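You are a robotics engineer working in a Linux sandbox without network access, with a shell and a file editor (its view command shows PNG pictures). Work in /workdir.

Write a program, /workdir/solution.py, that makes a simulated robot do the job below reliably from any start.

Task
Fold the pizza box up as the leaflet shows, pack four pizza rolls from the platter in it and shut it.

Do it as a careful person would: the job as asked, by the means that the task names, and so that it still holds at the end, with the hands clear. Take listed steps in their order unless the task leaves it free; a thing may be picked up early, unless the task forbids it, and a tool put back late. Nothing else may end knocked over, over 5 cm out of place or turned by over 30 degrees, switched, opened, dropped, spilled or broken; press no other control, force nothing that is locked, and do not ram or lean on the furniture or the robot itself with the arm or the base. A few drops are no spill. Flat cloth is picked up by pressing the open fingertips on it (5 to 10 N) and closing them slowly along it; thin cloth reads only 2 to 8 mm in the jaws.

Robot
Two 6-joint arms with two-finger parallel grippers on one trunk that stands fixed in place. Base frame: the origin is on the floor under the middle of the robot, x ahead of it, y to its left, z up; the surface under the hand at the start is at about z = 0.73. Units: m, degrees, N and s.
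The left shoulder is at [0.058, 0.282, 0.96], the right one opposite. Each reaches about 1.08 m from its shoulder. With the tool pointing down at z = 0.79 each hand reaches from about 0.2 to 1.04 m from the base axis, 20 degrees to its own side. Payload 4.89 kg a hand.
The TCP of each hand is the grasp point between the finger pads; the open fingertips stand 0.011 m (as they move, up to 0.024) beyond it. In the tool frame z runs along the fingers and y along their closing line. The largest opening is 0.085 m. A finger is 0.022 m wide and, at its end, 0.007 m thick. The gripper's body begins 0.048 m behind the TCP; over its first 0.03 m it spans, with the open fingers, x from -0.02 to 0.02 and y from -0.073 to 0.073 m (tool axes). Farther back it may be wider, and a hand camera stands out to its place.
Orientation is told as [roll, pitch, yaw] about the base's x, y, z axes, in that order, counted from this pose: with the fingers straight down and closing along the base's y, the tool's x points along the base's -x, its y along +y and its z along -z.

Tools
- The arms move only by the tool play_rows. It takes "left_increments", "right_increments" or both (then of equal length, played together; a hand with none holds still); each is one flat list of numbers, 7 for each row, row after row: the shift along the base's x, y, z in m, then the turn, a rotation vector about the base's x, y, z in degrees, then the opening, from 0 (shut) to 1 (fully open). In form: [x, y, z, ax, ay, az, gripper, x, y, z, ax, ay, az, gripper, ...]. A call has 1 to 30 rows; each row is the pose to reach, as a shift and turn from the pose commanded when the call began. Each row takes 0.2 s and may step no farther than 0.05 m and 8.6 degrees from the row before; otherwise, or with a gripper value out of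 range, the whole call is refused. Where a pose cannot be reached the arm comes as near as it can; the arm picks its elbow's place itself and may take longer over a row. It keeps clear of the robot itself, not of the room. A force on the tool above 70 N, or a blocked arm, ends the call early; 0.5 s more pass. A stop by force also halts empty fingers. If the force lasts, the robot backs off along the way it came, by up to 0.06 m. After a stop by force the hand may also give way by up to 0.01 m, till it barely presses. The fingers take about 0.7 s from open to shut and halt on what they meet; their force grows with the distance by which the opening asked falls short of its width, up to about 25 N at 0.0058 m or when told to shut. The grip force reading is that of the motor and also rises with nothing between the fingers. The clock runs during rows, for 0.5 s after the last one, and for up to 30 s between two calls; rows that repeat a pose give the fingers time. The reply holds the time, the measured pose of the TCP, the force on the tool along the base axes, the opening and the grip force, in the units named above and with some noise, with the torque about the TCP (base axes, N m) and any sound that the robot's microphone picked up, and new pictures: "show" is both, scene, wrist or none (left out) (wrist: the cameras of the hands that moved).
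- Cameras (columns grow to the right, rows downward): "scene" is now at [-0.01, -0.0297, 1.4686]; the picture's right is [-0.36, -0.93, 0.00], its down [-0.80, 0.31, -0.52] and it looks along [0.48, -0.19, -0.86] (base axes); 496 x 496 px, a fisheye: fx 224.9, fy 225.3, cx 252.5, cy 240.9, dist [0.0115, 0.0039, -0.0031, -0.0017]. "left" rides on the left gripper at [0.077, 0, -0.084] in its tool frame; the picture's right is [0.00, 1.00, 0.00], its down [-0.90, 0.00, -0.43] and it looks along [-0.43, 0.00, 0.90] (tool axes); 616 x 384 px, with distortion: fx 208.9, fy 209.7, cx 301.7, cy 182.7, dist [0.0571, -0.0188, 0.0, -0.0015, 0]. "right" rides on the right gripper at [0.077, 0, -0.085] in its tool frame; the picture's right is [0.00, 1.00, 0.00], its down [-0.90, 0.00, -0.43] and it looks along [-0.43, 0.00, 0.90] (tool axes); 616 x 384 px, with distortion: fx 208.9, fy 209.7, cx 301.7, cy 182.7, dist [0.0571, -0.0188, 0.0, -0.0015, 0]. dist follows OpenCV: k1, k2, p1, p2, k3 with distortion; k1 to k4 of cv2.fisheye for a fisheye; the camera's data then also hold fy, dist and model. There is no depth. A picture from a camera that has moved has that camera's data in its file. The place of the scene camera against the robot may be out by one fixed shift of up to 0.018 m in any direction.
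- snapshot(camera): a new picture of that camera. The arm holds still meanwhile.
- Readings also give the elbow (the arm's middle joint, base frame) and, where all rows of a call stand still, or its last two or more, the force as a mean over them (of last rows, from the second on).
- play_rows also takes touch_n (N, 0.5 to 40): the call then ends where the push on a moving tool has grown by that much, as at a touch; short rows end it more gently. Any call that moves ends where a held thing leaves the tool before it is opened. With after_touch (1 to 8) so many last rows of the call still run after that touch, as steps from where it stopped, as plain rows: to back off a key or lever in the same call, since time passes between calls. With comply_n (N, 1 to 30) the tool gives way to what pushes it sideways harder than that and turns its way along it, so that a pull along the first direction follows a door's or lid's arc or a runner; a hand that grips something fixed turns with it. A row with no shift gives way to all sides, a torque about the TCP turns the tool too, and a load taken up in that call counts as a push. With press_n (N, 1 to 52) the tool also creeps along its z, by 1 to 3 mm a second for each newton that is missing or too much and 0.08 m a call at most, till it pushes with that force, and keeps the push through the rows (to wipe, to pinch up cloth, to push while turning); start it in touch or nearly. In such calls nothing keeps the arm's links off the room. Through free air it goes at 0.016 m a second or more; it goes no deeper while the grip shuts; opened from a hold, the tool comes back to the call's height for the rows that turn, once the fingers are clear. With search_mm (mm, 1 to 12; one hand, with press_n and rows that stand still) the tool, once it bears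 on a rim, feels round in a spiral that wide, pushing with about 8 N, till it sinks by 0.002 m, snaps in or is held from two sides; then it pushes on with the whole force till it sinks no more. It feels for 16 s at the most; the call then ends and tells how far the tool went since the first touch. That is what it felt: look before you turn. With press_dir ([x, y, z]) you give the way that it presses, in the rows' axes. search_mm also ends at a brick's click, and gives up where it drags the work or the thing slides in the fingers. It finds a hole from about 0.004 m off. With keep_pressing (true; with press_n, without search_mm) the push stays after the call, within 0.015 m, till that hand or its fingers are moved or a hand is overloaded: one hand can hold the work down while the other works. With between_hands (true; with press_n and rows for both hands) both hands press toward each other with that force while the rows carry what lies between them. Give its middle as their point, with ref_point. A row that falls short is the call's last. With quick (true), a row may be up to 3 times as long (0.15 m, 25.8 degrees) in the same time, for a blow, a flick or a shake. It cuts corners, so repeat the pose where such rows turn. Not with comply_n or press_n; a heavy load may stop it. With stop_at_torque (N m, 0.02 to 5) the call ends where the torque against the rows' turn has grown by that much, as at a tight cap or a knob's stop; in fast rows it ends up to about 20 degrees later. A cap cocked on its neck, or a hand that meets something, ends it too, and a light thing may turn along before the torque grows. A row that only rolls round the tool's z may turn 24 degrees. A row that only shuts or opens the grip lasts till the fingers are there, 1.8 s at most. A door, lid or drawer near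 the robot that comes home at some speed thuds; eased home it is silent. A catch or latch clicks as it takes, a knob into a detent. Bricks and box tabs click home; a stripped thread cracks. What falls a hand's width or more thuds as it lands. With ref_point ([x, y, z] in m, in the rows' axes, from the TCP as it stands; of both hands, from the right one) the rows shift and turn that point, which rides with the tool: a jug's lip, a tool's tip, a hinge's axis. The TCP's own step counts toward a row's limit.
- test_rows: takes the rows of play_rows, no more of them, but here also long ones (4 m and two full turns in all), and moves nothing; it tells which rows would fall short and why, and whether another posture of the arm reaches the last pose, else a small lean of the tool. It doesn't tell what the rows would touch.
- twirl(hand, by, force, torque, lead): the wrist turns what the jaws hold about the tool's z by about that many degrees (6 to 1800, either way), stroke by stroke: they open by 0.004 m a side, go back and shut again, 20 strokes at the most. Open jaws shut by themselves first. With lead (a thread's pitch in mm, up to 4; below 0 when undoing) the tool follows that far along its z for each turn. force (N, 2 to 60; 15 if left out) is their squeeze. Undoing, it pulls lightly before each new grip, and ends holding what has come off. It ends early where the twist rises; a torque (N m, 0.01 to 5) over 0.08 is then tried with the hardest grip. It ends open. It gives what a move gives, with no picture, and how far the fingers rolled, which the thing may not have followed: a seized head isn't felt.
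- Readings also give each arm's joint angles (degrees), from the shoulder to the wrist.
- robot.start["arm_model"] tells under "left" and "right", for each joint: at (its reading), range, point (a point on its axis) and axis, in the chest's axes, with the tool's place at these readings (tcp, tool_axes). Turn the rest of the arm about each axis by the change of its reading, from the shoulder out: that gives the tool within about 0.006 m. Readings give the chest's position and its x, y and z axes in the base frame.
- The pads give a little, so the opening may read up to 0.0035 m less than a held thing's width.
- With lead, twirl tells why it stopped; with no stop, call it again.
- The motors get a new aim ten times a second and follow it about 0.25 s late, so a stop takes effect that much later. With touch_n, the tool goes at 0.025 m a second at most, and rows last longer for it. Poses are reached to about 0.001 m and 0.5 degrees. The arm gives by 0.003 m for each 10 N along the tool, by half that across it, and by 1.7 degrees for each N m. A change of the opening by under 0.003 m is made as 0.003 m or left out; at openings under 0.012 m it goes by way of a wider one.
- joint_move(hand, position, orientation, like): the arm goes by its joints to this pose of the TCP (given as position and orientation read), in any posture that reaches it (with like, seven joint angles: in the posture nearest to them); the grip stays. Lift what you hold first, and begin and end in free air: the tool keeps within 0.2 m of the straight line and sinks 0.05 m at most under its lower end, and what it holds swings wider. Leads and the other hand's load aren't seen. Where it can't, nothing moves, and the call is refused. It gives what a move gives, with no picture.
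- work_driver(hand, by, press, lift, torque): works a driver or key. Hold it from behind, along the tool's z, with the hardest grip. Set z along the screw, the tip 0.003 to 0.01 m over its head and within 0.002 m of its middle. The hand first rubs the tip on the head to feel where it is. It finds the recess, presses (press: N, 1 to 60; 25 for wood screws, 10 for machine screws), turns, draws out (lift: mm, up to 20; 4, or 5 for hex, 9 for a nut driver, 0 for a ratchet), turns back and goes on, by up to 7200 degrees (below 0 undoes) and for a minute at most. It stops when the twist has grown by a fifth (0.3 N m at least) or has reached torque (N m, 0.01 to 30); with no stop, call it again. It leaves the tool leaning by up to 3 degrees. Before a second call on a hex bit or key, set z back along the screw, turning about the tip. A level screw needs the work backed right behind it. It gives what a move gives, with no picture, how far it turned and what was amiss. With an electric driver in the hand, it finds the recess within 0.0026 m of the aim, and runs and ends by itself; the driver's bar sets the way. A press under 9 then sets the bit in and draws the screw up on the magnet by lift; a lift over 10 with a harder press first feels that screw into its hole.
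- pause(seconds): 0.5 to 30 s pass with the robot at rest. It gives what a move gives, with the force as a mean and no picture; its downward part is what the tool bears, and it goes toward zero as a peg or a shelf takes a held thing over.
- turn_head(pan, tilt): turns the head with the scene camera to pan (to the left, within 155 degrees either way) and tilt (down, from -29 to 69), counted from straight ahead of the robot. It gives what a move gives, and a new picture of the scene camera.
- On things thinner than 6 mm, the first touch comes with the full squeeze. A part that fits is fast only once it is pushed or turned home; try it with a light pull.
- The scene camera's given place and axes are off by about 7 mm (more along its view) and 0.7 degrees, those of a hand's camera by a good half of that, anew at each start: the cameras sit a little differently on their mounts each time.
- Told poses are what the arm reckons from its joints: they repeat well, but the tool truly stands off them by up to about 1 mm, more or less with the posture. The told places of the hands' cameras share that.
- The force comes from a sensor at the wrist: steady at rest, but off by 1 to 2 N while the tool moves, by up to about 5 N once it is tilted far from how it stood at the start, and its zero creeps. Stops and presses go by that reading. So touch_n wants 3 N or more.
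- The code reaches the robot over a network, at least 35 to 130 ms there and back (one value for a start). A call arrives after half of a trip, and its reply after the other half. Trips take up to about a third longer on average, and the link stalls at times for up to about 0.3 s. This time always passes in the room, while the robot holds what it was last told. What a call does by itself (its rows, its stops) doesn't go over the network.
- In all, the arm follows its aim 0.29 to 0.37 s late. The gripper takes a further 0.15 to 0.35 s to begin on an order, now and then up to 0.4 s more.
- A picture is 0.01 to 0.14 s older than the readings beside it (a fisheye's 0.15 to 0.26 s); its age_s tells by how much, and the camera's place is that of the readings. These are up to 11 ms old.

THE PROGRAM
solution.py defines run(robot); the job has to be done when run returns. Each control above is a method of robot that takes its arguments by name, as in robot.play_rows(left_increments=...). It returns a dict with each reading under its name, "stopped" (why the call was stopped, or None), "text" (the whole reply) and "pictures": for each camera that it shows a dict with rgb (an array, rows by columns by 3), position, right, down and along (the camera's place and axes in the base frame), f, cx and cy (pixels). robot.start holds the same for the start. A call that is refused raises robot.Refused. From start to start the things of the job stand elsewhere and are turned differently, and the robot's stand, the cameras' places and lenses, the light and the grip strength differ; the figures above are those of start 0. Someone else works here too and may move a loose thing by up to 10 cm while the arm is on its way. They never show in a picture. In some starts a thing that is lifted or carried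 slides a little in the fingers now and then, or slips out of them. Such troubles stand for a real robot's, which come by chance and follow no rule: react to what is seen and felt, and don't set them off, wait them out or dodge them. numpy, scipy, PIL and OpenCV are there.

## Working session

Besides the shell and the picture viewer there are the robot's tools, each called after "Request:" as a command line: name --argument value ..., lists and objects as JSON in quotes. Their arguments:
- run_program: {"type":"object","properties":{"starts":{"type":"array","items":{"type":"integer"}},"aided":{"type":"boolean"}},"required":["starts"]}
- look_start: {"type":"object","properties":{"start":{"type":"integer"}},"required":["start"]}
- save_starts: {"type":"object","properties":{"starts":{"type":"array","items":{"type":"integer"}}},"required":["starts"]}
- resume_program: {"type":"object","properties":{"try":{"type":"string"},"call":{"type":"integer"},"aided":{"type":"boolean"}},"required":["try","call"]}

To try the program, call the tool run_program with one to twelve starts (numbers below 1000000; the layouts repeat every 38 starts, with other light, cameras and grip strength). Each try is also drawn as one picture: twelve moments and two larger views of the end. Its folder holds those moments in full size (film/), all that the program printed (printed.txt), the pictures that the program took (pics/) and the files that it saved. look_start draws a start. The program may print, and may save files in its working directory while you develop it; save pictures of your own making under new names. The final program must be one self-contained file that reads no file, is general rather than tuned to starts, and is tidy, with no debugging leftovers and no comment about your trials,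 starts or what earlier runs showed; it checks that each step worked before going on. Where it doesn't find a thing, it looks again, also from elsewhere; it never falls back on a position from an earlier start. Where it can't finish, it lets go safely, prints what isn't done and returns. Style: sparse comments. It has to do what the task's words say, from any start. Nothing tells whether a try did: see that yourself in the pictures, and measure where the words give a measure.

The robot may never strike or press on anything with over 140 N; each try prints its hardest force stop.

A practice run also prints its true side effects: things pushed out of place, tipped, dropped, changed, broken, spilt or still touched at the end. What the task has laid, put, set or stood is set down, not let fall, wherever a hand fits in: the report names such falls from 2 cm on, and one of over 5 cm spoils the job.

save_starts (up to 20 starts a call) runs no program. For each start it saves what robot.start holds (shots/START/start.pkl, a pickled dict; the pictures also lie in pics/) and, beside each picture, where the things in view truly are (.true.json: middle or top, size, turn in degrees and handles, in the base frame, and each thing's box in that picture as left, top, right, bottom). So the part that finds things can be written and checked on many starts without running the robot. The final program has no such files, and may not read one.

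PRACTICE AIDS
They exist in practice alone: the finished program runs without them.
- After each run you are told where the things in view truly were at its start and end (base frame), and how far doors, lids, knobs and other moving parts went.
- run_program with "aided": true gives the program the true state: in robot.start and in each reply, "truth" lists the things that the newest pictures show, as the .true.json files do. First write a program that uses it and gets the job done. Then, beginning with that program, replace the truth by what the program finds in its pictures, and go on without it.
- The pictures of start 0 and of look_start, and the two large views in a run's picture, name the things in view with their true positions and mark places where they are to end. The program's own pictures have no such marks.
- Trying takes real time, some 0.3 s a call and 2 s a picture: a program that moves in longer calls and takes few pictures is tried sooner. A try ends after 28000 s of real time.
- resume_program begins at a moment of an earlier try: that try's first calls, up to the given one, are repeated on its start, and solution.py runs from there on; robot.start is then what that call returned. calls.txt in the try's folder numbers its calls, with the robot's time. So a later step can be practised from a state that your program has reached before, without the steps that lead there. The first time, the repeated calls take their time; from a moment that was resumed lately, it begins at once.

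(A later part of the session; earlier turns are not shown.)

```bash
cd /workdir && cat src/b_vision.py src/d_hands.py
```

```text
# ---------------------------------------------------------------- seeing

def is_wood(rgb, level):
    r, g, b = np.moveaxis(rgb, -1, 0)
    return (r > 0.3 * level) & (r - b > 0.23 * r) & (g - b > 0.33 * (r - b)) & (g - b < 0.9 * (r - b))


def is_roll(rgb, level):
    r, g, b = np.moveaxis(rgb, -1, 0)
    return (r - b > np.maximum(0.5 * r, 0.035 * level)) & (g < (0.59 + 0.17 * r / level) * r)


def is_blue(rgb, level):
    r, g, b = np.moveaxis(rgb, -1, 0)
    return (b > 0.3 * level) & (b - r > 0.17 * b) & (g > r)


class Camera:
    """What has been learnt of a camera: its error of place (m) and turn (degrees), and its colour cast."""

    def __init__(self, name):
        self.name, self.mount, self.tint = name, np.zeros(6), np.ones(3, np.float32)

    def balance(self, picture, box):
        view = View(self, picture)
        card = place(box.pose, grid(span(0.07, 0.01), np.arange(-0.08, 0.3, 0.01), [CARD]))
        rgb = view.sample(view.project(card)[None], view.rgb)[0]
        rgb = rgb[rgb.min(1) > 0.6 * view.level]
        if len(rgb) > 30:
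            self.tint = self.tint * np.median(rgb / rgb.mean(1, keepdims=True), 0)


class View:
    """A picture, prepared for finding white card in it."""

    def __init__(self, camera, picture):
        self.name, self.mount, self.picture = camera.name, camera.mount, picture
        self.rgb = cv2.GaussianBlur(picture['rgb'].astype(np.float32), (0, 0), 0.6) / camera.tint
        high, low = self.rgb.max(2), self.rgb.min(2)
        self.level = level = np.percentile(high, 95)
        dark = (high < 0.24 * level).astype(np.uint8)
        dark = cv2.morphologyEx(dark, cv2.MORPH_OPEN, np.ones((5, 5), np.uint8))
        self.hidden = cv2.dilate(dark, np.ones((7, 7), np.uint8)) > 0
        self.whiteness = np.where(self.hidden, np.nan, low / (high + 0.17 * level)).astype(np.float32)

    def camera(self):
        axes = np.array([self.picture[k] for k in ('right', 'down', 'along')], float).T
        return np.array(self.picture['position']) + axes @ self.mount[:3], axes @ turn(self.mount[3:], 1.0)

    def project(self, points):
        origin, axes = self.camera()
        x, y, z = np.moveaxis((points - origin) @ axes, -1, 0)
        k = self.picture['dist']
        if self.picture['model'] == 'fisheye':
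            radius = np.hypot(x, y) + 1e-12
            angle = np.arctan2(radius, z)
            a = angle * angle
            scale = angle * (1 + a * (k[0] + a * (k[1] + a * (k[2] + a * k[3])))) / radius
            x, y = x * scale, y * scale
        else:
            z = np.maximum(z, 1e-4)
            x, y = x / z, y / z
            r = np.minimum(x * x + y * y, 3.6)
            scale = 1 + r * (k[0] + r * (k[1] + r * k[4]))
            x, y = (x * scale + 2 * k[2] * x * y + k[3] * (r + 2 * x * x),
                    y * scale + 2 * k[3] * x * y + k[2] * (r + 2 * y * y))
        pixels = np.stack([self.picture['cx'] + self.picture['f'] * x, self.picture['cy'] + self.picture['fy'] * y], -1)
        return np.clip(pixels, -1e4, 1e4)

    def sample(self, pixels, image=None):
        """Image values at a 2-d array of pixels; nan outside the picture."""
        image = self.whiteness if image is None else image
        if not pixels.size:
            return np.zeros(pixels.shape[:-1] + image.shape[2:], np.float32)
        return cv2.remap(image, pixels.astype(np.float32), None, cv2.INTER_LINEAR, borderValue=(np.nan,) * 4)


class Outline:
    """The points of a box at which a view should show a white face ending, or passing behind a darker one.

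    Offsets from them count in pixels, or in 0.8 mm where the card is so near that this is more.
    """

    def __init__(self, view, box, names=PANELS):
        self.view = view
        frames = box.frames()
        origin, _ = view.camera()
        self.names = list(names)
        parts = []
        for index, name in enumerate(self.names):
            panel, (rotation, shift) = PANELS[name], frames[name]
            eye = (origin - shift) @ rotation
            cut = (((eye - panel.rim) * panel.rim_normals).sum(1) > 0) & (rotation[2, 2] < 0.9)
            rim, normals = np.vstack([panel.rim, panel.rim[cut]]), np.vstack([panel.rim_normals, panel.rim_normals[cut]])
            near = np.arange(len(rim)) < len(panel.rim)
            rim[:, 2] = CARD * (near == (eye[2] > CARD / 2))
            parts.append((rim, rim @ rotation.T + shift, np.cross(Z, normals) @ rotation.T, normals @ rotation.T,
                          np.tile(rotation[:, 2] * np.sign(eye[2]), (len(rim), 1)), np.full(len(rim), index), near))
        local, world, tangents, outward, facing, owner, near = map(np.concatenate, zip(*parts))
        distance = np.linalg.norm(world - origin, axis=1)
        rays = (world - origin) / distance[:, None]
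        across = unit(np.cross(rays, tangents))
        across *= np.sign((across * outward).sum(1, keepdims=True))
        grain = np.maximum(1, 0.0008 * view.picture['f'] / distance)[:, None]
        offsets = np.array([-2.2, -0.2, 0.5, 1.5, 6.0])[:, None, None] * grain / view.picture['f']
        probes = rays + offsets * across
        depth, light = (a.reshape(5, -1) for a in cast(frames, origin, probes.reshape(-1, 3)))
        inside, outside = light[:2].min(0), light[2:4].max(0)
        apart = depth[3] > distance + 0.004
        behind = ((origin + probes[4] * np.minimum(depth[4], 9)[:, None] - world) * facing).sum(1) < -0.002
        hides = (light[2:4].min(0) > 0) & (outside + light[4] == 2 * LIT) & (light[:2].max(0) < LIT) & behind
        keep = (near & (inside > outside) & ((outside == 0) | apart) | hides) & (depth[1] > distance - 0.005)
        across[hides] *= -1
        inside, outside = np.where(hides, LIT, inside), np.where(hides, light[:2].max(0), outside)
        self.local, self.owner, self.world = local[keep], owner[keep], world[keep]
        self.across, self.free = across[keep], (outside + light[4] == 0)[keep]
        self.certainty = np.where(inside - outside == LIT, 1.0, 0.35)[keep]
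        self.pixels = view.project(self.world)
        along = unit(view.project(self.world + tangents[keep] * 1e-4) - self.pixels)
        self.normals = along[:, ::-1] * [1, -1]
        beside = view.project(self.world + self.across * 1e-4) - self.pixels
        self.normals *= np.sign((self.normals * beside).sum(1, keepdims=True)) * grain[keep]

    def moved(self, frames):
        """How far along their normals the points lie elsewhere with these frames."""
        rotations = np.array([frames[name][0] for name in self.names])[self.owner]
        shifts = np.array([frames[name][1] for name in self.names])[self.owner]
        world = np.einsum('nij,nj->ni', rotations, self.local) + shifts
        return ((self.view.project(world) - self.pixels) * self.normals).sum(1) / ((self.normals ** 2).sum(1) + 1e-9)

    def match(self, reach):
        """Offset to the best step from white within reach; nan where there is none."""
        steps = span(reach + 2.0, 0.5)
        pixels = self.pixels[:, None] + steps[:, None] * self.normals[:, None]
        beside = 1.2 * self.normals[:, None, ::-1] * [1, -1]
        profile = sum(self.view.sample(pixels + s * beside) for s in (-1, 0, 1)) / 3
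        self.seen = np.isfinite(profile[:, np.abs(steps) <= 2]).all(1)
        drop = np.nan_to_num(profile[:, :-6] - profile[:, 6:] + profile[:, 1:-5] - profile[:, 5:-1]) / 2
        steps = steps[3:-3]
        before, middle, after = drop[:, :-2], drop[:, 1:-1], drop[:, 2:]
        peaks = (middle >= before) & (middle > after) & (middle > 0.07) & (profile[:, :-8] > 0.42)
        merit = np.where(peaks, np.minimum(middle, 0.2) * (1 - 0.5 * np.abs(steps[1:-1]) / reach), 0)
        best = (np.arange(len(drop)), merit.argmax(1))
        fine = 0.25 * (before - after)[best] / np.minimum((before - 2 * middle + after)[best], -1e-6)
        return np.where(self.seen & (merit[best] > 0), steps[1:-1][best[1]] + fine, np.nan)


def agreement(views, box, names=PANELS, tolerance=1.2):
    """How many outline points of the named panels are confirmed, and how many are in sight."""
    found = seen = 0
    for view in views:
        outline = Outline(view, box, names)
        confirmed = np.abs(outline.match(tolerance + 1)) < tolerance
        found += confirmed.sum()
        seen += np.maximum(confirmed, outline.seen * outline.certainty).sum()
    return int(found), int(seen)


def fit(views, box, free=(), reaches=(10, 6, 4, 2.5, 2), moves=True, mounts=()):
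    """The box with its pose, its free angles and the given camera mounts adjusted to the edges seen."""
    free = list(free)
    start = np.concatenate([box.pose, [box.angles[name] for name in free], *mounts])
    steps = np.array([1e-4, 1e-4, 0.05] + [0.1] * len(free) + ([1e-4] * 3 + [0.03] * 3) * len(mounts))
    doubt = np.array(([0.01, 0.01, 3.0] if moves else [1e-4, 1e-4, 0.03]) + [6.0] * len(free)
                     + ([0.002] * 3 + [0.2] * 3) * len(mounts))
    start[3 + len(free):] = 0
    values = np.concatenate([start[:3 + len(free)], *mounts])

    def apply(v):
        for i, mount in enumerate(mounts):
            mount[:] = v[3 + len(free) + 6 * i:][:6]
        return Box(v[:3], {**box.angles, **dict(zip(free, v[3:]))})

    for reach in reaches:
        outlines = [Outline(view, apply(values)) for view in views]
        offsets = np.concatenate([outline.match(reach) for outline in outlines])
        columns = []
        for change in np.diag(steps):
            frames = apply(values + change).frames()
            columns.append(np.concatenate([outline.moved(frames) for outline in outlines]))
        good = np.isfinite(offsets)
        slopes, offsets = (np.array(columns).T / steps)[good], offsets[good]
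        change = np.zeros(len(values))
        for scale in np.geomspace(reach, max(0.5, reach / 6), 6):
            weights = 0.5 / (1 + ((offsets - slopes @ change) / scale) ** 2) ** 2
            normal = slopes.T @ (slopes * weights[:, None]) + np.diag(doubt ** -2)
            change = np.linalg.solve(normal, slopes.T @ (weights * offsets) + (start - values) / doubt ** 2)
        values = values + change
    return apply(values)


def sweep(views, box, poses, width):
    """Contrast of the box's silhouette, taken width (m) to either side, at each of many poses."""
    total = np.zeros(len(poses))
    for view in views:
        outline = Outline(view, box)
        chosen = np.flatnonzero(outline.free)
        chosen = chosen[::len(chosen) // 70 + 1]
        rotation = turn(Z, box.pose[2])
        points = (outline.world[chosen] - place(box.pose, [0, 0, 0])) @ rotation
        across = outline.across[chosen] @ rotation * width
        for part in np.array_split(np.arange(len(poses)), len(poses) // 4000 + 1):
            inside, outside = (view.sample(view.project(place(poses[part], points + s * across))) for s in (-1, 1))
            contrast = np.clip(inside - outside, -0.2, 0.2) - 0.05 - 0.5 * np.maximum(0, 0.55 - inside)
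            total[part] += np.nansum(contrast, 1)
    return total


def search(views, box, reach, yaw_reach):
    """The best pose for the box within reach (m) and yaw_reach (degrees) of where it is supposed."""
    poses = box.pose + grid(span(reach, 0.02), span(reach, 0.02), span(yaw_reach, 8))
    scores = sweep(views, box, poses, 0.014)
    results = []
    for _ in range(4):
        pose = poses[scores.argmax()]
        near = pose + grid(span(0.018, 0.006), span(0.018, 0.006), span(8, 2))
        near_scores = sweep(views, Box(pose, box.angles), near, 0.006)
        results.append((near_scores.max(), near[near_scores.argmax()]))
        alike = (np.abs(poses[:, :2] - pose[:2]).max(1) < 0.03) & (np.abs(wrap(poses[:, 2] - pose[2])) < 12)
        scores[alike] = -np.inf
    return Box(max(results, key=lambda result: result[0])[1], box.angles)


def likely_folds(name):
    """The states in which a panel that was worked on may have been left."""
    if name == 'front':
        lying = [(0, top, 4) for top in range(0, 105, 5)] + [(0, 0, inner) for inner in range(0, 105, 5)]
        raised = [(front, top, inner) for front in range(15, 70, 5)
                  for top, inner in ((35, 4), (46, 4), (50, 22), (59, 40), (50, 52))]
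        return [LATCHED] + [dict(zip(('front', 'top', 'inner'), angles)) for angles in lying + raised]
    if name == 'back':
        ajar = [(back, lid) for lid in (0, 9, 18, 30, 45) for back in np.arange(0, 92, 2.5)]
        return [{'base': 0, 'back': back, 'lid': lid} for back, lid in ajar + [(90, a) for a in range(51, 91, 3)]]
    if name == 'base':
        return [{name: angle} for angle in np.arange(0, 16, 1.5)]
    return [{name: angle} for angle in range(-24 if name in EARS else 0, 124 if name == 'flap' else 104, 4)]


def cover(view, box, names, ground):
    """White minus wood where the named panels would be the only card in front of the bare table."""
    frames, origin = box.frames(), view.camera()[0]
    points = np.vstack([PANELS[name].face @ frames[name][0].T + frames[name][1] for name in names])
    normals = np.vstack([np.tile(frames[name][0][:, 2], (len(PANELS[name].face), 1)) for name in names])
    rays, pixels = unit(points - origin), view.project(points)[None]
    alone = np.isinf(cast({name: frame for name, frame in frames.items() if name not in names}, origin, rays)[0])
    bare = ground.bare(origin + rays * (TABLE - origin[2]) / np.minimum(rays[:, 2:], -0.01))
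    evidence = 1.0 * (view.sample(pixels)[0] > 0.6) * bare - is_wood(view.sample(pixels, view.rgb)[0], view.level)
    return (evidence * np.abs((rays * normals).sum(1)))[alone].sum()


def scan(views, box, name, ground):
    """The box with the state of one panel that the views bear out best."""
    def merit(angles):
        candidate, names = box.changed(angles), carried_by(name)
        found, seen = agreement(views, candidate, names, tolerance=2.5)
        change = sum(abs(angle - box.angles[n]) for n, angle in angles.items())
        if name in SIDES + EARS:
            return found - 0.25 * seen - 0.15 * change + sum(cover(view, candidate, names, ground) for view in views)
        return found - 0.4 * seen - 0.05 * change

    return box.changed(max([{}] + likely_folds(name), key=merit))


def track(views, box, unsure, tolerance, ground=None):
    """The box as the views show it, with the unsure panels looked for afresh; None if they do not confirm it."""
    best, best_merit = None, 0
    for reach in (0, 0.12):
        guess = search(views, box, reach, 32) if reach else box
        guess = fit(views, guess, reaches=np.array([6, 2]) + tolerance)
        for name in PANELS:
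            if name in unsure:
                guess = scan(views, guess, name, ground)
        guess = fit(views, guess, guess.springy(), reaches=np.array([4, 2, 0.5, 0]) + tolerance)
        found, seen = agreement(views, guess, tolerance=tolerance)
        if found > 30 and found - 0.5 * seen > best_merit:
            best, best_merit = guess, found - 0.5 * seen + 5
        if found > max(30, 0.8 * seen):
            break
    return best

# ---------------------------------------------------------------- moving

HANDS = (LEFT, RIGHT)
OPEN = 0.085
FAST, STEADY, SLOW = 0.045, 0.012, 0.006
ROWS_PER_CALL = 30


class Hands:
    """Plays paths of poses on the two arms and keeps the last reading."""

    def __init__(self, robot):
        self.robot, self.reading = robot, robot.start
        self.arms = {hand: Arm(robot.start, hand) for hand in HANDS}
        self.aim = {hand: self.measured(hand) for hand in HANDS}

    def measured(self, hand):
        axes = Rotation.from_euler('xyz', self.reading[hand + '_orientation'], degrees=True).as_matrix() @ tool(180)
        return Pose(self.reading[hand + '_position'], axes, min(OPEN, self.reading[hand + '_finger_gap']))

    def force(self, hand):
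        return np.array(self.reading[hand + '_wrist_force'])

    def sync(self, hand):
        self.aim[hand] = self.measured(hand).opened(self.aim[hand].gap)

    def wait(self, seconds):
        self.reading = self.robot.pause(seconds=seconds)

    def rows(self, paths, step):
        """The paths cut into rows, each a dict of poses that the hands reach together."""
        rows, last = [], {hand: self.aim[hand] for hand in paths}
        for index in range(max(map(len, paths.values()))):
            goal = {hand: path[min(index, len(path) - 1)] for hand, path in paths.items()}
            shifts = {hand: goal[hand].position - last[hand].position for hand in paths}
            turns = {hand: Rotation.from_matrix(goal[hand].axes @ last[hand].axes.T).as_rotvec(True) for hand in paths}
            count = int(max(max(np.linalg.norm(shifts[h]) / step, np.linalg.norm(turns[h]) / 8) for h in paths)) + 1
            for part in np.arange(1, count + 1) / count:
                rows.append({hand: Pose(last[hand].position + part * shifts[hand],
                                        turn(turns[hand], part) @ last[hand].axes, goal[hand].gap) for hand in paths})
            last = goal
        return rows

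    def move(self, paths, step=FAST, rest=0, **options):
        """Follow the paths. Returns False if a touch that was asked for ended the move."""
        rows = self.rows(paths, step)
        rows += rows[-1:] * rest
        while rows:
            batch, increments = rows[:ROWS_PER_CALL], {}
            for hand in paths:
                aim = self.aim[hand]
                increments[hand + '_increments'] = [float(value) for row in batch for value in (
                    *(row[hand].position - aim.position),
                    *Rotation.from_matrix(row[hand].axes @ aim.axes.T).as_rotvec(True), row[hand].gap / OPEN)]
            self.reading = self.robot.play_rows(**increments, **options)
            self.aim.update(batch[-1])
            rows = rows[len(batch):]
            stopped, short = self.reading['stopped'], 'short by' in self.reading['text']
            if not stopped and not short:
                continue
            row = re.search(r'in row (\d+)', stopped or '')
            done = min(int(row[1]), len(batch)) if row else len(batch)
            self.aim.update(batch[done - 1])
            for hand in paths:
                self.sync(hand)
            if short:
                raise Setback('a hand cannot reach its place')
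            if 'held thing' in stopped:
                # also reported when card springs off a finger, so the caller judges by what it sees and feels
                rows = batch[min(done, len(batch) - 1):] + rows if done < len(batch) or rows else []
                rows = rows and self.rows({hand: [row[hand] for row in rows] for hand in paths}, max(step, STEADY))
            elif 'touch_n' in options and 'limit' not in stopped:
                return False
            else:
                raise Setback('a hand was stopped: ' + stopped)
        return True

    def grip(self, hand, gap):
        self.move({hand: [self.aim[hand].opened(gap)]}, rest=3)

    def halfway(self, hand, start, goal):
        """A pose between two others, by way of which the wrist rolls without meeting its stop."""
        arm, middle = self.arms[hand], (start.position + goal.position) / 2
        roll = np.mean([arm.posture(pose.position, pose.axes)[1] for pose in (start, goal)])
        axes = turn(Rotation.from_matrix(goal.axes @ start.axes.T).as_rotvec(True), 0.5) @ start.axes
        if abs(arm.posture(middle, axes)[1] - roll) > 45:
            axes = tool(arm.posture(middle, tool(0))[1] - roll)
        return Pose(middle, axes, goal.gap)

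    def within_reach(self, hand, pose):
        """The pose, drawn toward the arm's base as far as the arm needs."""
        arm = self.arms[hand]
        shifts = np.arange(0, 0.3, 0.005)[:, None] * unit((arm.base - pose.position) * [1, 1, 0])
        return pose.shifted(shifts[np.argmax(arm.posture(pose.position + shifts, pose.axes)[0] < arm.length - 0.008)])

    def travel(self, goals, clearance):
        """Up to the clearance, across and down; ends at rest with the aims checked against the readings."""
        def path(hand):
            start, end = (pose.shifted(Z * max(0, TABLE + clearance - pose.tip()[2]))
                          for pose in (self.aim[hand], goals[hand]))
            return [self.within_reach(hand, pose) for pose in (start, self.halfway(hand, start, end), end)] + [goals[hand]]

        self.move({hand: path(hand) for hand in goals}, rest=1)
        for hand in goals:
            self.sync(hand)

    def back_off(self, hand, distance):
        """Draw a hand back along its fingers."""
        self.sync(hand)
        aim = self.aim[hand]
        self.move({hand: [self.within_reach(hand, aim.shifted(-distance * aim.axes[:, 2]))]}, 0.02, rest=1)
```

```bash
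cd /workdir && cat src/e_bench.py src/f_setup.py
```

```text
# ---------------------------------------------------------------- working on the box

HOVER, ABOVE_LID, ABOVE_LEAFLET = 0.12, 0.27, 0.31
FINGER_HALF = 0.011
HOLD_FORCE, SIDE_STIFFNESS = 40, 2400
END = {LEFT: -1, RIGHT: 1}
OTHER = {LEFT: RIGHT, RIGHT: LEFT}


def fingertip(box, point, axes, gap, pad=0 * X, edge=0 * X):
    """The pose that puts the fingertips at a box-frame point; pad picks a finger and edge a corner, by direction."""
    spot = [FINGER_HALF * np.sign(axes[:, 0] @ edge), gap / 2 * np.sign(axes[:, 1] @ pad), finger_length(gap)]
    return Pose(place(box.pose, point - axes @ spot), turn(Z, box.pose[2]) @ axes, gap)


class Crease:
    """Poses of a hand whose jaws close across a crease that lies on the table."""

    def __init__(self, box, camera, outward, point):
        self.box, self.camera, self.outward, self.origin = box, camera, outward, np.array([*point, 0.0])

    def pose(self, lean, out, up, gap=0.05, pad=1):
        axes = tool(self.camera, self.outward[:2], lean)
        return fingertip(self.box, self.origin + out * self.outward + up * Z, axes, gap, pad * self.outward)

    def abreast(self, y):
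        """The same crease, worked on as near to this y as it runs."""
        return Crease(self.box, self.camera, self.outward, (self.origin[0], y if self.outward[0] else self.origin[1]))

    def behind(self, angle, radius, lean):
        """The tip of the outer pad against the outer face of a panel that stands at this angle."""
        half = CARD / 2
        return self.pose(lean, radius * cos(angle) + half * sin(angle), half + radius * sin(angle) - half * cos(angle))


class Bench:
    """The hands, the cameras and what is known of the box."""

    def __init__(self, robot):
        self.robot, self.hands = robot, Hands(robot)
        self.cameras = {name: Camera(name) for name in ('scene', *HANDS)}
        self.box = self.ground = self.holder = None
        self.unsure, self.tolerance, self.attempt = set(), 5.0, 0

    def view(self, name):
        return View(self.cameras[name], self.robot.snapshot(camera=name)['pictures'][name])

    def look(self, views=None, leeway=0.04):
        """Find the box afresh, and the panels that are being worked on; returns how far it has moved."""
        box = track(views or [self.view(hand) for hand in HANDS], self.box, self.unsure, self.tolerance, self.ground)
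        if box is None:
            raise Setback('the box is not seen clearly')
        moved, self.box = box.distance(self.box.pose), box
        if moved > leeway:
            raise Setback('the box has moved')
        return moved

    def look_again(self):
        """Find the box from high above, from other places if need be."""
        for middle, apart, height in ((0.05, 0.13, ABOVE_LID), (0.0, 0.12, 0.19), (0.03, 0.2, ABOVE_LEAFLET)):
            height = max(height, self.clearance())
            goals = {hand: self.lookout(hand, middle + END[hand] * apart, height).opened(0.015) for hand in HANDS}
            with contextlib.suppress(Setback):
                self.hands.travel({hand: self.hands.within_reach(hand, goals[hand]) for hand in HANDS}, height)
                return self.look(leeway=np.inf)
        raise Setback('the box is not found')

    def angle(self, name):
        return self.box.angles[name]

    def expect(self, angles):
        self.box = self.box.changed(angles)
        self.unsure |= set(angles) - {'top', 'inner', 'lid'}

    def lookout(self, hand, y=None, height=HOVER):
        """A pose over the hand's own end of the box, from which its camera sees along the box."""
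        y = END[hand] * 0.11 if y is None else y
        return fingertip(self.box, (0, y, height), tool(CAMERA_SIDE[hand], (0, END[hand]), 10), 0.05)

    def clearance(self):
        """A height at which the fingertips pass over all of the box."""
        return max(HOVER, 0.03 + self.box.corners()[:, 2].max())

    def travel(self, goals):
        self.hands.travel(goals, self.clearance())

    def hold(self, hand, y, worker_y=None, worker=True):
        """Press the box on the table with one hand, which keeps pressing while the other works."""
        if self.holder == (hand, y):
            return
        self.let_go()

        def pose(height):
            return fingertip(self.box, (0, y, height), tool(CAMERA_SIDE[hand], (0, END[hand]), 20), 0.04)

        worker_y = y - END[hand] * 0.17 if worker_y is None else worker_y
        for _ in range(3):
            aside = {OTHER[hand]: self.lookout(OTHER[hand], worker_y, self.clearance())} if worker else {}
            self.travel({hand: pose(0.09), **aside})
            if self.look() < 0.01:
                break
        self.hands.move({hand: [pose(0.06), pose(0.0115)]}, STEADY)
        self.holder = hand, y
        if y > HALF_Y:
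            # the creased back wall tips the base up a little while the lid is held flat
            self.box = self.box.changed({'back': 0, 'lid': 0})
            self.expect({'base': 5})
        self.press(0 * X)
        if self.hands.force(hand)[2] < 0.5 * HOLD_FORCE or worker and self.look() > 0.012:
            raise Setback('the box is not held down')

    def press(self, shift):
        hand = self.holder[0]
        self.hands.move({hand: [self.hands.aim[hand].shifted(shift)]}, rest=2,
                        press_n=HOLD_FORCE, press_dir=[0, 0, -1], keep_pressing=True)

    def brace(self, outward):
        """Load the holding hand against a push that is to come, which the table alone would not bear."""
        excess = (self.hands.force(self.holder[0]) + 6.5 * outward) * [1, 1, 0]
        self.press(np.clip(excess / SIDE_STIFFNESS, -0.007, 0.007))

    def let_go(self):
        if self.holder:
            hand, self.holder = self.holder[0], None
            self.hands.sync(hand)
            self.hands.move({hand: [self.hands.aim[hand].shifted(0.04 * Z)]}, STEADY, rest=1)
            self.hands.sync(hand)
            if self.angle('base'):
                self.box = self.box.changed({'base': 0, 'back': 5})
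                self.unsure.discard('base')

    def prise(self, hand, crease, length, push=13.5, top=50, follow=0.5, ease=0.0):
        """Lift a flat panel: press a pad against its cut edge, swing it up and let it spring back."""
        hands, beside = self.hands, length + 0.007
        outward = turn(Z, self.box.pose[2]) @ crease.outward
        self.travel({hand: crease.pose(4, beside, 0.065)})
        self.brace(outward)
        hands.move({hand: [crease.pose(4, beside, 0.007)]}, STEADY, rest=1)
        idle = hands.force(hand)
        probe = crease.pose(4, beside, -0.0025)
        hands.move({hand: [probe]}, SLOW, rest=1)
        floor = 0.0
        if hands.force(hand)[2] - idle[2] > 2:
            floor = hands.measured(hand).position[2] - probe.position[2] - 0.0021
        if floor > 0.0025:
            raise Setback('a finger landed on the card instead of beside it')
        radius, low = length - 0.006, floor - 0.0012
        hands.move({hand: [crease.pose(4, beside, low), crease.pose(4, radius, low)]}, 0.003, rest=1)
        felt = (hands.force(hand) - idle) @ outward
        if felt < 3:
            raise Setback('the finger missed the edge of the card')
        radius -= np.clip((push + self.attempt - felt) / 1700, -0.002, 0.005)
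        angles = np.arange(0, top + 1, 5)
        swing = [crease.pose(4 + follow * a, r * cos(a), np.interp(a, [0, 15], [low, floor]) + (r + 0.002) * sin(a))
                 for a, r in zip(angles, radius + np.interp(angles, [10, 30], [0, ease]))]
        hands.move({hand: swing[:1] * 2 + swing}, STEADY, rest=1)
        lifted = (hands.force(hand) - idle) @ outward > 3
        hands.move({hand: [crease.pose(4 + follow * top, length + 0.008, 0.75 * length * sin(top) + 0.006)]}, STEADY)
        if not lifted:
            raise Setback('the card slipped off the finger')

    def bend(self, hand, crease, length, start, end, dwell, least_lean=5):
        """Get the outer finger under a raised panel, carry it round and keep it there while the crease sets."""
        angles = np.linspace(max(20, start - 15), end, 14)
        leans = np.clip(90 - angles, least_lean, 33)
        out, up = length * cos(start) + 0.007, np.clip(length * sin(start) - 0.012, 0.0055, 0.028)
        if self.hands.aim[hand].tip()[2] > TABLE + 0.09:
            self.travel({hand: crease.pose(leans[0], out, 0.07)})
        path = [crease.pose(leans[0], out, up)] + [crease.behind(a, length - 0.014, k) for a, k in zip(angles, leans)]
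        self.hands.move({hand: path}, STEADY, rest=1)
        self.hands.wait(dwell)

    def fold(self, hand, name, crease, length, end, dwell, also=()):
        """Fold a panel well past its place, so that it stays up when it springs back."""
        start = self.angle(name)
        self.unsure.add(name)
        if start < 9:
            # nearly in line with the holding hand, or the push would turn the box
            self.prise(hand, crease.abreast(self.holder[1] + 0.035), length)
            start = 13
        self.expect({name: 0.55 * end, **dict(also)})
        self.bend(hand, crease, length, start, end, dwell)
        out = length * cos(0.42 * end) + 0.006
        back = [crease.behind(a, length - 0.014, 5) for a in np.linspace(end, 0.5 * end, 5)]
        self.hands.move({hand: back + [crease.pose(5, out, 0.036), crease.pose(5, out, 0.08)]}, 0.03)
        self.inspect(hand, crease.origin[1] + 0.03)

    def inspect(self, hand, y):
        self.travel({hand: self.lookout(hand, y)})
        self.look()

    def withdraw(self):
        """Open both hands and take them clear above the box, the one that holds it last."""
        hands = self.hands
        for hand in sorted(HANDS, key=lambda hand: bool(self.holder) and hand == self.holder[0]):
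            with contextlib.suppress(Setback, self.robot.Refused):
                if self.holder and hand == self.holder[0]:
                    self.let_go()
                hands.sync(hand)
                if hands.aim[hand].gap < 0.06:
                    hands.grip(hand, min(OPEN, max(0.04, hands.measured(hand).gap + 0.012)))
                if hands.aim[hand].tip()[2] < TABLE + ABOVE_LID:
                    hands.back_off(hand, 0.08)


# ---------------------------------------------------------------- finding and placing the blank

def find_blank(bench):
    """Search the table for the flat blank, with the hands and the head moved if it is not seen at first."""
    hands, pictures = bench.hands, bench.robot.start['pictures']
    for ahead, aside, pan in ((0.5, 0.2, 0), (0.65, 0.15, -25), (0.55, 0.35, 25), (None, None, None)):
        views = {name: View(bench.cameras[name], picture) for name, picture in pictures.items()}
        close = [views[hand] for hand in HANDS]
        box = fit(close, search(views.values(), Box((0.64, 0.02, 0)), 0.44, 176))
        found, seen = agreement(close, box, tolerance=3)
        if found > max(50, 0.55 * seen):
            bench.box = box
            for name, picture in pictures.items():
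                bench.cameras[name].balance(picture, box)
            return
        if ahead:
            goals = {hand: Pose((ahead, -END[hand] * aside, TABLE + 0.36), tool(180), OPEN) for hand in HANDS}
            hands.travel(goals, ABOVE_LEAFLET)
            bench.robot.turn_head(pan=pan, tilt=55)
            pictures = {name: bench.view(name).picture for name in bench.cameras}
    raise Setback('the blank is not found')


def survey(bench):
    """Map the table, the platter and the leaflet from high above the blank."""
    goals = {}
    for hand, y in ((LEFT, -0.2), (RIGHT, 0.2)):
        pose = fingertip(bench.box, (0.03, y, ABOVE_LEAFLET), tool(0), OPEN)
        offset = (pose.position - bench.hands.arms[hand].base) * [1, 1, 0]
        distance = np.linalg.norm(offset)
        goals[hand] = pose.shifted(offset * (np.clip(distance, 0.42, 0.8) / distance - 1))
    bench.hands.travel(goals, ABOVE_LEAFLET)
    views = [bench.view(name) for name in bench.cameras]
    box = track(views[1:], bench.box, (), 4)
    if box is None:
        find_blank(bench)
        raise Setback('the blank was lost from sight')
    bench.box = box
    bench.ground = Ground(views, box)


def astride(hand, sx, pose, play):
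    """The fingertips on the table, one on either side of the outer corner of an ear."""
    sy, gap = END[hand], 0.037
    corner = np.abs(PANELS['ear', sx, sy].corners).max(0)[:2] + play + (FINGER_HALF - gap / 2) / np.sqrt(2)
    return fingertip(Box(pose), (*corner * (sx, sy), 0.0005), tool(45 * sx * sy), gap)


def slide_blank(bench, goal):
    """Slide the flat blank toward a pose, held between two opposite corners."""
    hands, ground = bench.hands, bench.ground

    def cage(sx, way, play, height=0.0):
        return {hand: [astride(hand, -END[hand] * sx, pose, play).shifted(height * Z) for pose in way] for hand in HANDS}

    def feasible(sx, way):
        """How many poses of the way the hands can follow, and the room they have."""
        margins = [[hands.arms[hand].margin(pose.position, pose.axes) for pose in path]
                   for height in (0, 0.1) for hand, path in cage(sx, way, 0.009, height).items()]
        tips = np.array([pose.position for path in cage(sx, way, 0.02).values() for pose in path])
        room = min(ground.at(ground.leaflet, tips).min() - 0.02, ground.at(ground.platter, tips).min(), np.min(margins))
        return np.cumprod(np.min(margins, 0) > -0.003).sum(), room

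    way = np.linspace(bench.box.pose, goal, 16)
    sx = max((1, -1), key=lambda sx: feasible(sx, way))
    way = way[:max(2, feasible(sx, way)[0])]
    hands.travel({hand: path[0] for hand, path in cage(sx, way[:1], 0.009, 0.1).items()}, HOVER)
    if bench.look(leeway=np.inf) > 0.015:
        return
    way, bench.box = np.linspace(bench.box.pose, way[-1], 10), Box(way[-1])
    hands.move(cage(sx, way[:1], 0.009, 0.02), 0.03)
    hands.move(cage(sx, way[:1], 0.009), SLOW, rest=1)
    hands.move(cage(sx, way, 0.0015), STEADY, rest=1)
    hands.move(cage(sx, way[-1:], 0.009, 0.1), 0.03, rest=1)
    bench.look(leeway=np.inf)


def slide_by_side(bench, goal, sides):
    """Slide the box to a pose by one of its standing sides."""
    hands = bench.hands

    def astraddle(hand, sx, pose, gap, height=0.028):
        return fingertip(Box(pose), (sx * HALF_X, END[hand] * 0.01, height), tool(CAMERA_SIDE[hand]), gap)

    def margin(choice):
        poses = [astraddle(*choice, pose, 0, 0.09) for pose in np.linspace(bench.box.pose, goal, 5)]
        return min(hands.arms[choice[0]].margin(pose.position, pose.axes) for pose in poses)

    def aside(pose):
        above = fingertip(Box(pose), (0, -END[hand] * 0.17, bench.clearance()), tool(-CAMERA_SIDE[hand]), 0.05)
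        return hands.within_reach(OTHER[hand], above)

    lid_up = bench.angle('back') > 25
    hand, sx = max(itertools.product([LEFT] if lid_up else HANDS, sides), key=margin)
    bench.travel({hand: astraddle(hand, sx, bench.box.pose, 0.034, 0.09), OTHER[hand]: aside(bench.box.pose)})
    if bench.look(leeway=np.inf) > 0.012:
        return
    way = np.linspace(bench.box.pose, goal, 8)
    hands.move({hand: [astraddle(hand, sx, way[0], 0.034, height) for height in (0.08, 0.028)]}, STEADY)
    hands.move({hand: [astraddle(hand, sx, way[0], 0)]}, rest=5)
    if hands.measured(hand).gap < 0.0015:
        raise Setback('the side is not between the fingers')
    bench.box = Box(goal, bench.box.angles)
    hands.move({hand: [astraddle(hand, sx, pose, 0) for pose in way], OTHER[hand]: [*map(aside, way)]}, STEADY, rest=1)
    hands.move({hand: [astraddle(hand, sx, goal, 0.034)]}, rest=3)
    hands.move({hand: [astraddle(hand, sx, goal, 0.034, HOVER)]}, 0.03, rest=1)
    bench.look(leeway=np.inf)


def slide_to_workplace(bench, stage):
    """Bring the box to where both hands reach all that the stage needs."""
    for _ in range(4):
        sides = [sx for sx in (-1, 1) if bench.angle(('side', sx)) > 72 and bench.angle('lid') < 50]
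        flat = max(bench.box.angles.values()) < 9
        goal = choose_workplace(bench.box, stage, bench.ground, bench.hands.arms) if flat or sides else None
        if goal is None:
            return
        bench.let_go()
        if flat:
            slide_blank(bench, goal)
        else:
            slide_by_side(bench, goal, sides)
    raise Setback('the box does not come to a place within reach')


def calibrate(bench):
    """Learn how the hand cameras sit on their mounts from several views of the flat blank."""
    views, box = [], bench.box
    for camera, height, left_y, right_y in ((0, 0.16, -0.08, 0.2), (0, 0.05, -0.1, 0.25),
                                            (90, 0.13, -0.1, 0.22), (90, 0.05, -0.04, 0.12)):
        bench.hands.travel({hand: fingertip(box, (0, y, height), tool(END[hand] * camera), OPEN)
                            for hand, y in ((LEFT, left_y), (RIGHT, right_y))}, 0.05)
        views += [bench.view(hand) for hand in HANDS]
    mounts = [bench.cameras[hand].mount for hand in HANDS]
    box = fit(views, box, reaches=(14, 10, 6, 4, 2.5, 2, 2), mounts=mounts)
    if any(found < 0.6 * seen for found, seen in (agreement([view], box) for view in views)):
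        for mount in mounts:
            mount[:] = 0
        raise Setback('the views of the blank do not agree')
    bench.box, bench.tolerance = box, 2.0


def set_up(bench):
    if bench.box is None:
        find_blank(bench)
    survey(bench)
    slide_to_workplace(bench, FOLDING)
    calibrate(bench)
```

```bash
cd /workdir && cat src/g_fold.py src/i_shut.py src/y_run.py
```

```text
# ---------------------------------------------------------------- folding

def raise_side(bench, sx):
    name = 'side', sx
    bench.hold(LEFT, -0.035)
    ears = {('ear', sx, sy): -12 for sy in (-1, 1)}
    bench.fold(RIGHT, name, Crease(bench.box, 90, sx * X, (sx * HALF_X, 0.045)), WALL, 160, 7, ears)
    if bench.angle(name) < 72:
        raise Setback('a side does not stay up')


def fold_ear(bench, sx, sy):
    """Sweep the ear round with the inner finger, then squeeze it against its side."""
    hand, name = LEFT if sy < 0 else RIGHT, ('ear', sx, sy)
    bench.hold(OTHER[hand], -sy * 0.035)
    hands, box = bench.hands, bench.box

    def pose(inward, along, gap=0.07, height=0.022):
        axes = turn(Y, sx * np.interp(inward, [-0.03, 0.02], [-9, 0])) @ tool(CAMERA_SIDE[hand], (0, sy), 5)
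        return fingertip(box, (sx * (HALF_X - inward), sy * (EAR_Y - along), height), axes, gap, -sx * X, -sy * Y)

    radius, squeezed = 0.04, 152
    sweep_in = [pose(radius * sin(a) - 0.004 - FINGER_HALF * cos(a), -radius * cos(a) - 0.0015 * sin(a))
                for a in range(0, 91, 15)] + [pose(radius * sin(a), -radius * cos(a) - 0.0015) for a in (105, 120, 130)]
    inward = 0.036 * np.tan(np.radians(180 - squeezed)) + 0.0015 / cos(180 - squeezed)
    bench.travel({hand: pose(-0.034, -0.03, height=0.075)})
    hands.move({hand: [pose(-0.034, -0.03)] + sweep_in}, STEADY)
    bench.expect({name: 87})
    hands.move({hand: [pose(inward + 0.004, 0.033, 0.05), pose(inward, 0.036, inward + 0.0025)]}, STEADY, rest=4)
    hands.wait(4)
    hands.move({hand: [pose(inward, -0.012, inward + 0.0025)]}, STEADY)
    hands.move({hand: [pose(inward, -0.012, 0.05, 0.07)]})
    bench.inspect(hand, sy * 0.075)
    if bench.angle(name) < 72:
        raise Setback('an ear does not stay in')


def raise_front(bench):
    """Bend the inner wall up, take it by its faces and draw the front wall upright with it."""
    bench.hold(RIGHT, 0.035)
    if bench.angle('front') > 25:
        return
    hands, length = bench.hands, 0.055
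    upper = Crease(bench.box, 0, -Y, (0, -0.1445))
    start = bench.angle('top') + bench.angle('inner') + bench.angle('front')
    bench.unsure.add('front')
    if start < 9:
        # a light push makes the lower of the two creases give, which the tabs need to reach their slots
        bench.prise(LEFT, upper, length, push=12.5, top=60, follow=0.25, ease=0.0025)
        start = 15
    bench.expect({'front': 0, 'top': 83, 'inner': 6})
    bench.bend(LEFT, upper, length, start, 160, 2, least_lean=15)
    back = [upper.behind(a, 0.04, max(0, 15 * (a - 90) / 70)) for a in np.linspace(160, 70, 8)]
    hands.move({LEFT: back + [upper.pose(0, 0, 0.035, 0.03, 0), upper.pose(0, 0, 0.035, 0, 0)]}, STEADY, rest=5)
    if hands.measured(LEFT).gap < 0.0015:
        raise Setback('the inner wall is not between the fingers')
    lower = Crease(bench.box, 0, -Y, (0, -HALF_Y))

    def carry(angle, gap=0.0):
        lean = -min(15, angle / 3)
        return lower.pose(lean, 0.053 * cos(angle) + 0.0335 * sin(lean),
                          0.0015 + 0.053 * sin(angle) + 0.0335 * cos(lean), gap, 0)

    bench.expect({'front': 47, 'top': 46, 'inner': 4})
    hands.move({LEFT: [carry(a) for a in range(5, 91, 5)]}, STEADY, rest=1)
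    hands.wait(2)
    hands.move({LEFT: [carry(a) for a in (82, 74, 67, 60)] + [carry(60, OPEN)] * 4}, STEADY, rest=1)
    hands.move({LEFT: [carry(60, OPEN).shifted(0.06 * Z)]}, 0.03, rest=1)
    bench.look()
    if bench.angle('front') < 25:
        raise Setback('the front wall does not stay up')


def roll_over(bench):
    """Roll the inner wall down over the ears and squeeze it until its tabs click into the slots."""
    bench.hold(RIGHT, 0.035)
    hands, wall = bench.hands, Crease(bench.box, 0, -Y, (0, -HALF_Y))

    def arc(angle, back=0.0):
        """The outer fingertip behind the front wall and the inner one on the inner wall."""
        low = np.interp(angle, [40, 90, 120, 150], [0.04, 0.033, 0.022, 0.0075])
        radius = np.interp(angle, [100, 150], [0.038, 0.051])
        across, rise = 0.0045 + radius * sin(angle), 0.053 + radius * cos(angle) - low
        return wall.pose(np.degrees(np.arctan2(rise, across)), 0.0025 + back, low, np.hypot(across, rise))

    def squeeze(height, gap, lean=0):
        return wall.pose(lean, max(gap, 0.0098) / -2 + 0.0015, height, gap, 0)

    bench.unsure.add('front')
    if bench.angle('front') < 80:
        hands.travel({LEFT: arc(40, 0.085).shifted(0.04 * Z)}, 0.14)
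        hands.move({LEFT: [arc(40, 0.085)] + [arc(a) for a in range(40, 151, 5)]}, STEADY, rest=2)
    else:
        hands.travel({LEFT: wall.pose(0, -0.01, 0.09, 0.05, 0)}, HOVER)
        hands.move({LEFT: [wall.pose(0, -0.01, 0.0085, 0.05, 0)]}, STEADY)
    bench.box = bench.box.changed(LATCHED)
    for height, gap, lean in ((0.0085, 0.025, 0), (0.0095, 0.019, 0), (0.01, 0.014, 2)):
        hands.move({LEFT: [squeeze(height, gap, lean)]}, STEADY, rest=3)
    # the tabs scrape over the base, and rocking the jaws keeps them going
    for lift in (0, 0.002, 0.004, 0.006):
        for height, lean in ((0.0105, 4), (0.012, 8), (0.014, 11)):
            hands.move({LEFT: [squeeze(height + lift, 0, lean)]}, STEADY, rest=4)
            if hands.measured(LEFT).gap < 0.0105 + 0.024 * sin(lean):
                break
        hands.move({LEFT: [squeeze(0.0095, 0)]}, STEADY, rest=3)
        squeezed = hands.measured(LEFT).gap < 0.0108
        if squeezed:
            break
    hands.grip(LEFT, 0.05)
    clicked = 'click' in hands.reading['text']
    hands.move({LEFT: [wall.pose(0, 0, HOVER, 0.05, 0)]}, 0.03, rest=1)
    bench.look()
    if not (bench.box.latched() and (clicked or squeezed)):
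        raise Setback('the tabs are not in their slots')


LID_REACH = WALL + LID_LENGTH


def raise_back(bench):
    """Take the lid by its flap, stand the back wall up, and lay the lid down again for its own creases."""
    bench.hold(LEFT, 0.18)
    hands, box = bench.hands, bench.box
    crease = Crease(box, 0, Y, (0, LID_END))
    start = bench.angle('flap')
    bench.unsure.add('flap')
    if start < 9:
        bench.prise(RIGHT, crease, FLAP)
        start = 13
    bench.expect({'flap': 50})
    bench.bend(RIGHT, crease, FLAP, start, 100, 0.5)

    def carry(angle, gap=0.0):
        lean = angle / 5
        hinge = np.array([0, HALF_Y + LID_REACH * cos(angle), CARD / 2 + LID_REACH * sin(angle)])
        return fingertip(box, hinge + 0.022 * np.array([0, -sin(lean), cos(lean)]), tool(0, (0, -1), lean), gap)

    hands.move({RIGHT: [carry(0, 0.025), carry(0)]}, STEADY, rest=5)
    if hands.measured(RIGHT).gap < 0.0015:
        raise Setback('the flap is not between the fingers')
    bench.expect({'flap': 90})
    bench.hold(LEFT, -0.03, worker=False)
    bench.expect({'back': 4})
    hands.move({RIGHT: [carry(a) for a in range(4, 97, 4)]}, 0.02, rest=2)
    hands.move({RIGHT: [carry(a) for a in range(92, -1, -4)]}, 0.02, rest=2)
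    bench.expect({'flap': 86})
    bench.unsure.discard('back')
    bench.hold(LEFT, 0.18, worker=False)
    hands.move({RIGHT: [carry(0, 0.07)] * 4 + [carry(0, 0.07).shifted(0.1 * Z)]}, 0.03, rest=1)
    bench.expect({'flap': 50})
    bench.look()


def crease_flap(bench):
    bench.hold(LEFT, 0.18)
    bench.fold(RIGHT, 'flap', Crease(bench.box, 0, Y, (0, LID_END)), FLAP, 182, 8)
    if bench.angle('flap') < 80:
        raise Setback('the flap does not stay up')


def crease_wing(bench, sx):
    name = 'wing', sx
    bench.hold(LEFT, 0.18)
    bench.fold(RIGHT, name, Crease(bench.box, 90, sx * X, (sx * LID_X, 0.245)), WING, 120, 4)
    if bench.angle(name) < 40:
        raise Setback('a wing does not stay up')


def raise_lid(bench):
    """Push the lid up and over the base, so that its crease gives and it stays up."""
    bench.hold(LEFT, -0.04, worker_y=0.28)
    hands, wall = bench.hands, Crease(bench.box, 0, Y, (0, HALF_Y))
    start = bench.angle('back') + bench.angle('lid') * LID_LENGTH / LID_REACH

    def under(angle, radius=LID_REACH):
        return wall.pose(35, radius * cos(angle) - 0.015 * sin(35), CARD / 2 + radius * sin(angle) - 0.015 * cos(35), OPEN)

    def rising(angles, radius):
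        return [wall.pose(35, radius * cos(a), radius * sin(a), OPEN) for a in angles]

    def closing(angles):
        return [wall.pose(np.interp(a, [60, 85], [58, 35]), -0.152 * cos(a), WALL + 0.0017 + 0.152 * sin(a),
                          np.interp(a, [55, 70], [0.04, OPEN])) for a in angles]

    bench.travel({RIGHT: under(start, 0.24).shifted(0.07 * Z)})
    hands.move({RIGHT: [under(start, 0.24)] + [under(a) for a in np.arange(start, 61, 4)]}, STEADY)
    bench.expect({'back': 41, 'lid': 18})
    hands.move({RIGHT: rising(range(60, 91, 5), 0.205) + closing(range(85, 49, -5))}, 0.02, rest=1)
    hands.wait(3)
    hands.move({RIGHT: closing(range(55, 91, 5)) + rising(range(85, 44, -5), 0.215)}, 0.03, rest=1)
    hands.move({RIGHT: [wall.pose(35, 0.2, 0.25, OPEN)]}, 0.03, rest=1)
    bench.look()
    if bench.angle('back') + bench.angle('lid') < 35:
        raise Setback('the lid does not stay up')
    bench.let_go()


# ---------------------------------------------------------------- shutting

def on_lid(box, lid, x, along, above=0.0, back=90):
    """Box-frame point on the outer face of the lid, at these angles of the lid and the back wall."""
    return box.changed({'back': back, 'lid': lid}).point('lid', (x, HALF_Y + WALL + along, -above))


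def block(bench, hand, height):
    """Set a hand's fingertips against its own end of the box, so that the box cannot slide that way."""
    sy = END[hand]

    def pose(away):
        return fingertip(bench.box, (0, sy * (HALF_Y + away), height), tool(CAMERA_SIDE[hand], (0, sy), 25), 0.07,
                         edge=-sy * Y)

    bench.hands.travel({hand: pose(0.03).shifted(0.05 * Z)}, HOVER if hand == LEFT else bench.clearance())
    bench.hands.move({hand: [pose(0.02), pose(0.002)]}, STEADY, rest=1)
    return [pose(0.025), pose(0.025).shifted(0.09 * Z)]


def inspect_lid(bench):
    """Look at a lid that is nearly shut, with the fingers together so that they do not hide its edges."""
    bench.hands.travel({hand: bench.lookout(hand, END[hand] * 0.12, 0.18).opened(0.015) for hand in HANDS}, 0.18)
    bench.look()


def tuck_wings(bench):
    """Tip the lid forward, push a wing in with each hand and lower the lid until the sides hold the wings."""
    hands = bench.hands
    bench.look()
    if bench.angle('back') > 75 and bench.angle('lid') > 55:
        return
    box, back, lid = bench.box, bench.angle('back'), min(bench.angle('lid'), 35)

    def pose(hand, lid, out, above=0.0, back=90, along=0.15, lean=37):
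        """The inner fingertip on the lid and the outer one beside the wing."""
        sx = -END[hand]
        axes = turn(X, -min(55, 0.6 * (180 - back - lid))) @ tool(CAMERA_SIDE[hand], (sx, 0), lean)
        point = on_lid(box, lid, sx * (LID_X + CARD / 2 + out - 0.05 * cos(37)), along, above, back)
        return fingertip(box, point, axes, 0.05, -sx * X, -Y)

    def both(*places):
        return {hand: [pose(hand, *place) for place in places] for hand in HANDS}

    unblock = block(bench, LEFT, 0.02)
    bench.travel({RIGHT: pose(RIGHT, lid, 0.022, 0.04, back, 0.22, 12)})
    bench.expect({'back': 50, 'lid': 22})
    rising = [pose(RIGHT, lid, 0.022, 0, b, lean=np.interp(b, [back, 90], [12, 37])) for b in np.linspace(back, 90, 10)]
    hands.move({RIGHT: [pose(RIGHT, lid, 0.022, 0.03, back, lean=12)] + rising + [pose(RIGHT, 35, 0.022)]}, 0.02, rest=1)
    hands.move({LEFT: unblock}, 0.03)
    hands.move({LEFT: [pose(LEFT, 35, 0.03, 0.04, along=0.25), pose(LEFT, 35, 0.026, 0.03), pose(LEFT, 35, 0.022, 0.012)]}, 0.03)
    for push in (-0.009, -0.013, -0.016):
        hands.move(both((35, 0.022), (35, push)), SLOW, rest=1)
        lowered = hands.move(both(*((a, push) for a in range(38, 71, 4))), SLOW, touch_n=7)
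        if lowered:
            break
        hands.move(both((35, push), (35, 0.022)), SLOW)
    last = 70 if lowered else 35
    hands.move(both((last, 0.022), (last, 0.03, 0.06)), STEADY, rest=1)
    if not lowered:
        raise Setback('a wing catches on its side')
    bench.box = bench.box.changed({'back': 90, 'lid': 68, **dict.fromkeys(WINGS, 88)})
    inspect_lid(bench)
    if bench.angle('back') < 75 or bench.angle('lid') < 55:
        bench.expect(dict.fromkeys(WINGS, 64))
        raise Setback('the wings do not hold the lid')


def shut_lid(bench):
    """Guide the flap in behind the front wall and press the lid home."""
    hands, box = bench.hands, bench.box

    def guiding(lid, out, above=0.0):
        """The inner fingertip on the lid and the outer one in front of the flap."""
        point = on_lid(box, lid, 0, LID_LENGTH + CARD / 2 + out - 0.04 * cos(32), above)
        return fingertip(box, point, tool(0, (0, -1), lid - 58), 0.04, Y)

    def pressing(height):
        return fingertip(box, (0, -0.06, height), tool(-90), 0.07)

    unblock = block(bench, RIGHT, 0.04)
    lid = bench.angle('lid')
    bench.expect({'back': 90})
    if lid < 80:
        bench.travel({LEFT: guiding(lid, 0.018, 0.045)})
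        hands.move({LEFT: [guiding(lid, 0.018, 0.005), guiding(70, 0.014), guiding(70, -0.007)]}, SLOW, rest=1)
        lowered = hands.move({LEFT: [guiding(a, -0.007) for a in range(72, 81, 2)]}, 0.004, touch_n=6)
        hands.move({LEFT: [guiding(78, 0.012, 0.003), guiding(78, 0.015, 0.04)]}, STEADY, rest=1)
        if not lowered:
            raise Setback('the flap catches on the front wall')
    hands.travel({LEFT: pressing(0.1)}, HOVER)
    hands.move({LEFT: [pressing(0.085)]}, STEADY)
    hands.move({LEFT: [pressing(WALL + 0.0005)]}, SLOW, touch_n=10)
    hands.wait(4)
    bench.expect({'back': 90, 'lid': 90})
    hands.move({LEFT: [pressing(0.1)], RIGHT: unblock}, STEADY, rest=1)
    inspect_lid(bench)
    if bench.angle('back') < 84 or bench.angle('back') + bench.angle('lid') < 175:
        raise Setback('the lid does not stay shut')


# ---------------------------------------------------------------- the job

ATTEMPTS = 4
STEPS = [
    ('place the blank', None, set_up),
    ('raise the left side', FOLDING, raise_side, -1),
    ('raise the right side', FOLDING, raise_side, 1),
    ('fold in the left back ear', FOLDING, fold_ear, -1, 1),
    ('fold in the right back ear', FOLDING, fold_ear, 1, 1),
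    ('fold in the left front ear', FOLDING, fold_ear, -1, -1),
    ('fold in the right front ear', FOLDING, fold_ear, 1, -1),
    ('raise the front wall', FOLDING, raise_front),
    ('roll the front wall over', FOLDING, roll_over),
    ('raise the back wall', CREASING, raise_back),
    ('fold the flap', CREASING, crease_flap),
    ('fold the left wing', CREASING, crease_wing, -1),
    ('fold the right wing', CREASING, crease_wing, 1),
    ('raise the lid', SHUTTING, raise_lid),
    ('pack the rolls', SHUTTING, pack_rolls),
    ('tuck the wings in', SHUTTING, tuck_wings),
    ('shut the lid', SHUTTING, shut_lid),
]


def perform(bench, title, stage, step, *arguments):
    for bench.attempt in range(ATTEMPTS):
        try:
            if stage and bench.attempt:
                bench.look_again()
            if stage:
                slide_to_workplace(bench, stage)
            step(bench, *arguments)
            bench.unsure.clear()
            return True
        except (Setback, bench.robot.Refused) as setback:
            print(f'{title}: {setback}')
            bench.withdraw()
    return False


def run(robot):
    bench = Bench(robot)
    for index, step in enumerate(STEPS):
        if not perform(bench, *step):
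            print('Not done:', ', '.join(title for title, *_ in STEPS[index:]))
            return
    print('The box is folded, packed and shut.')
```

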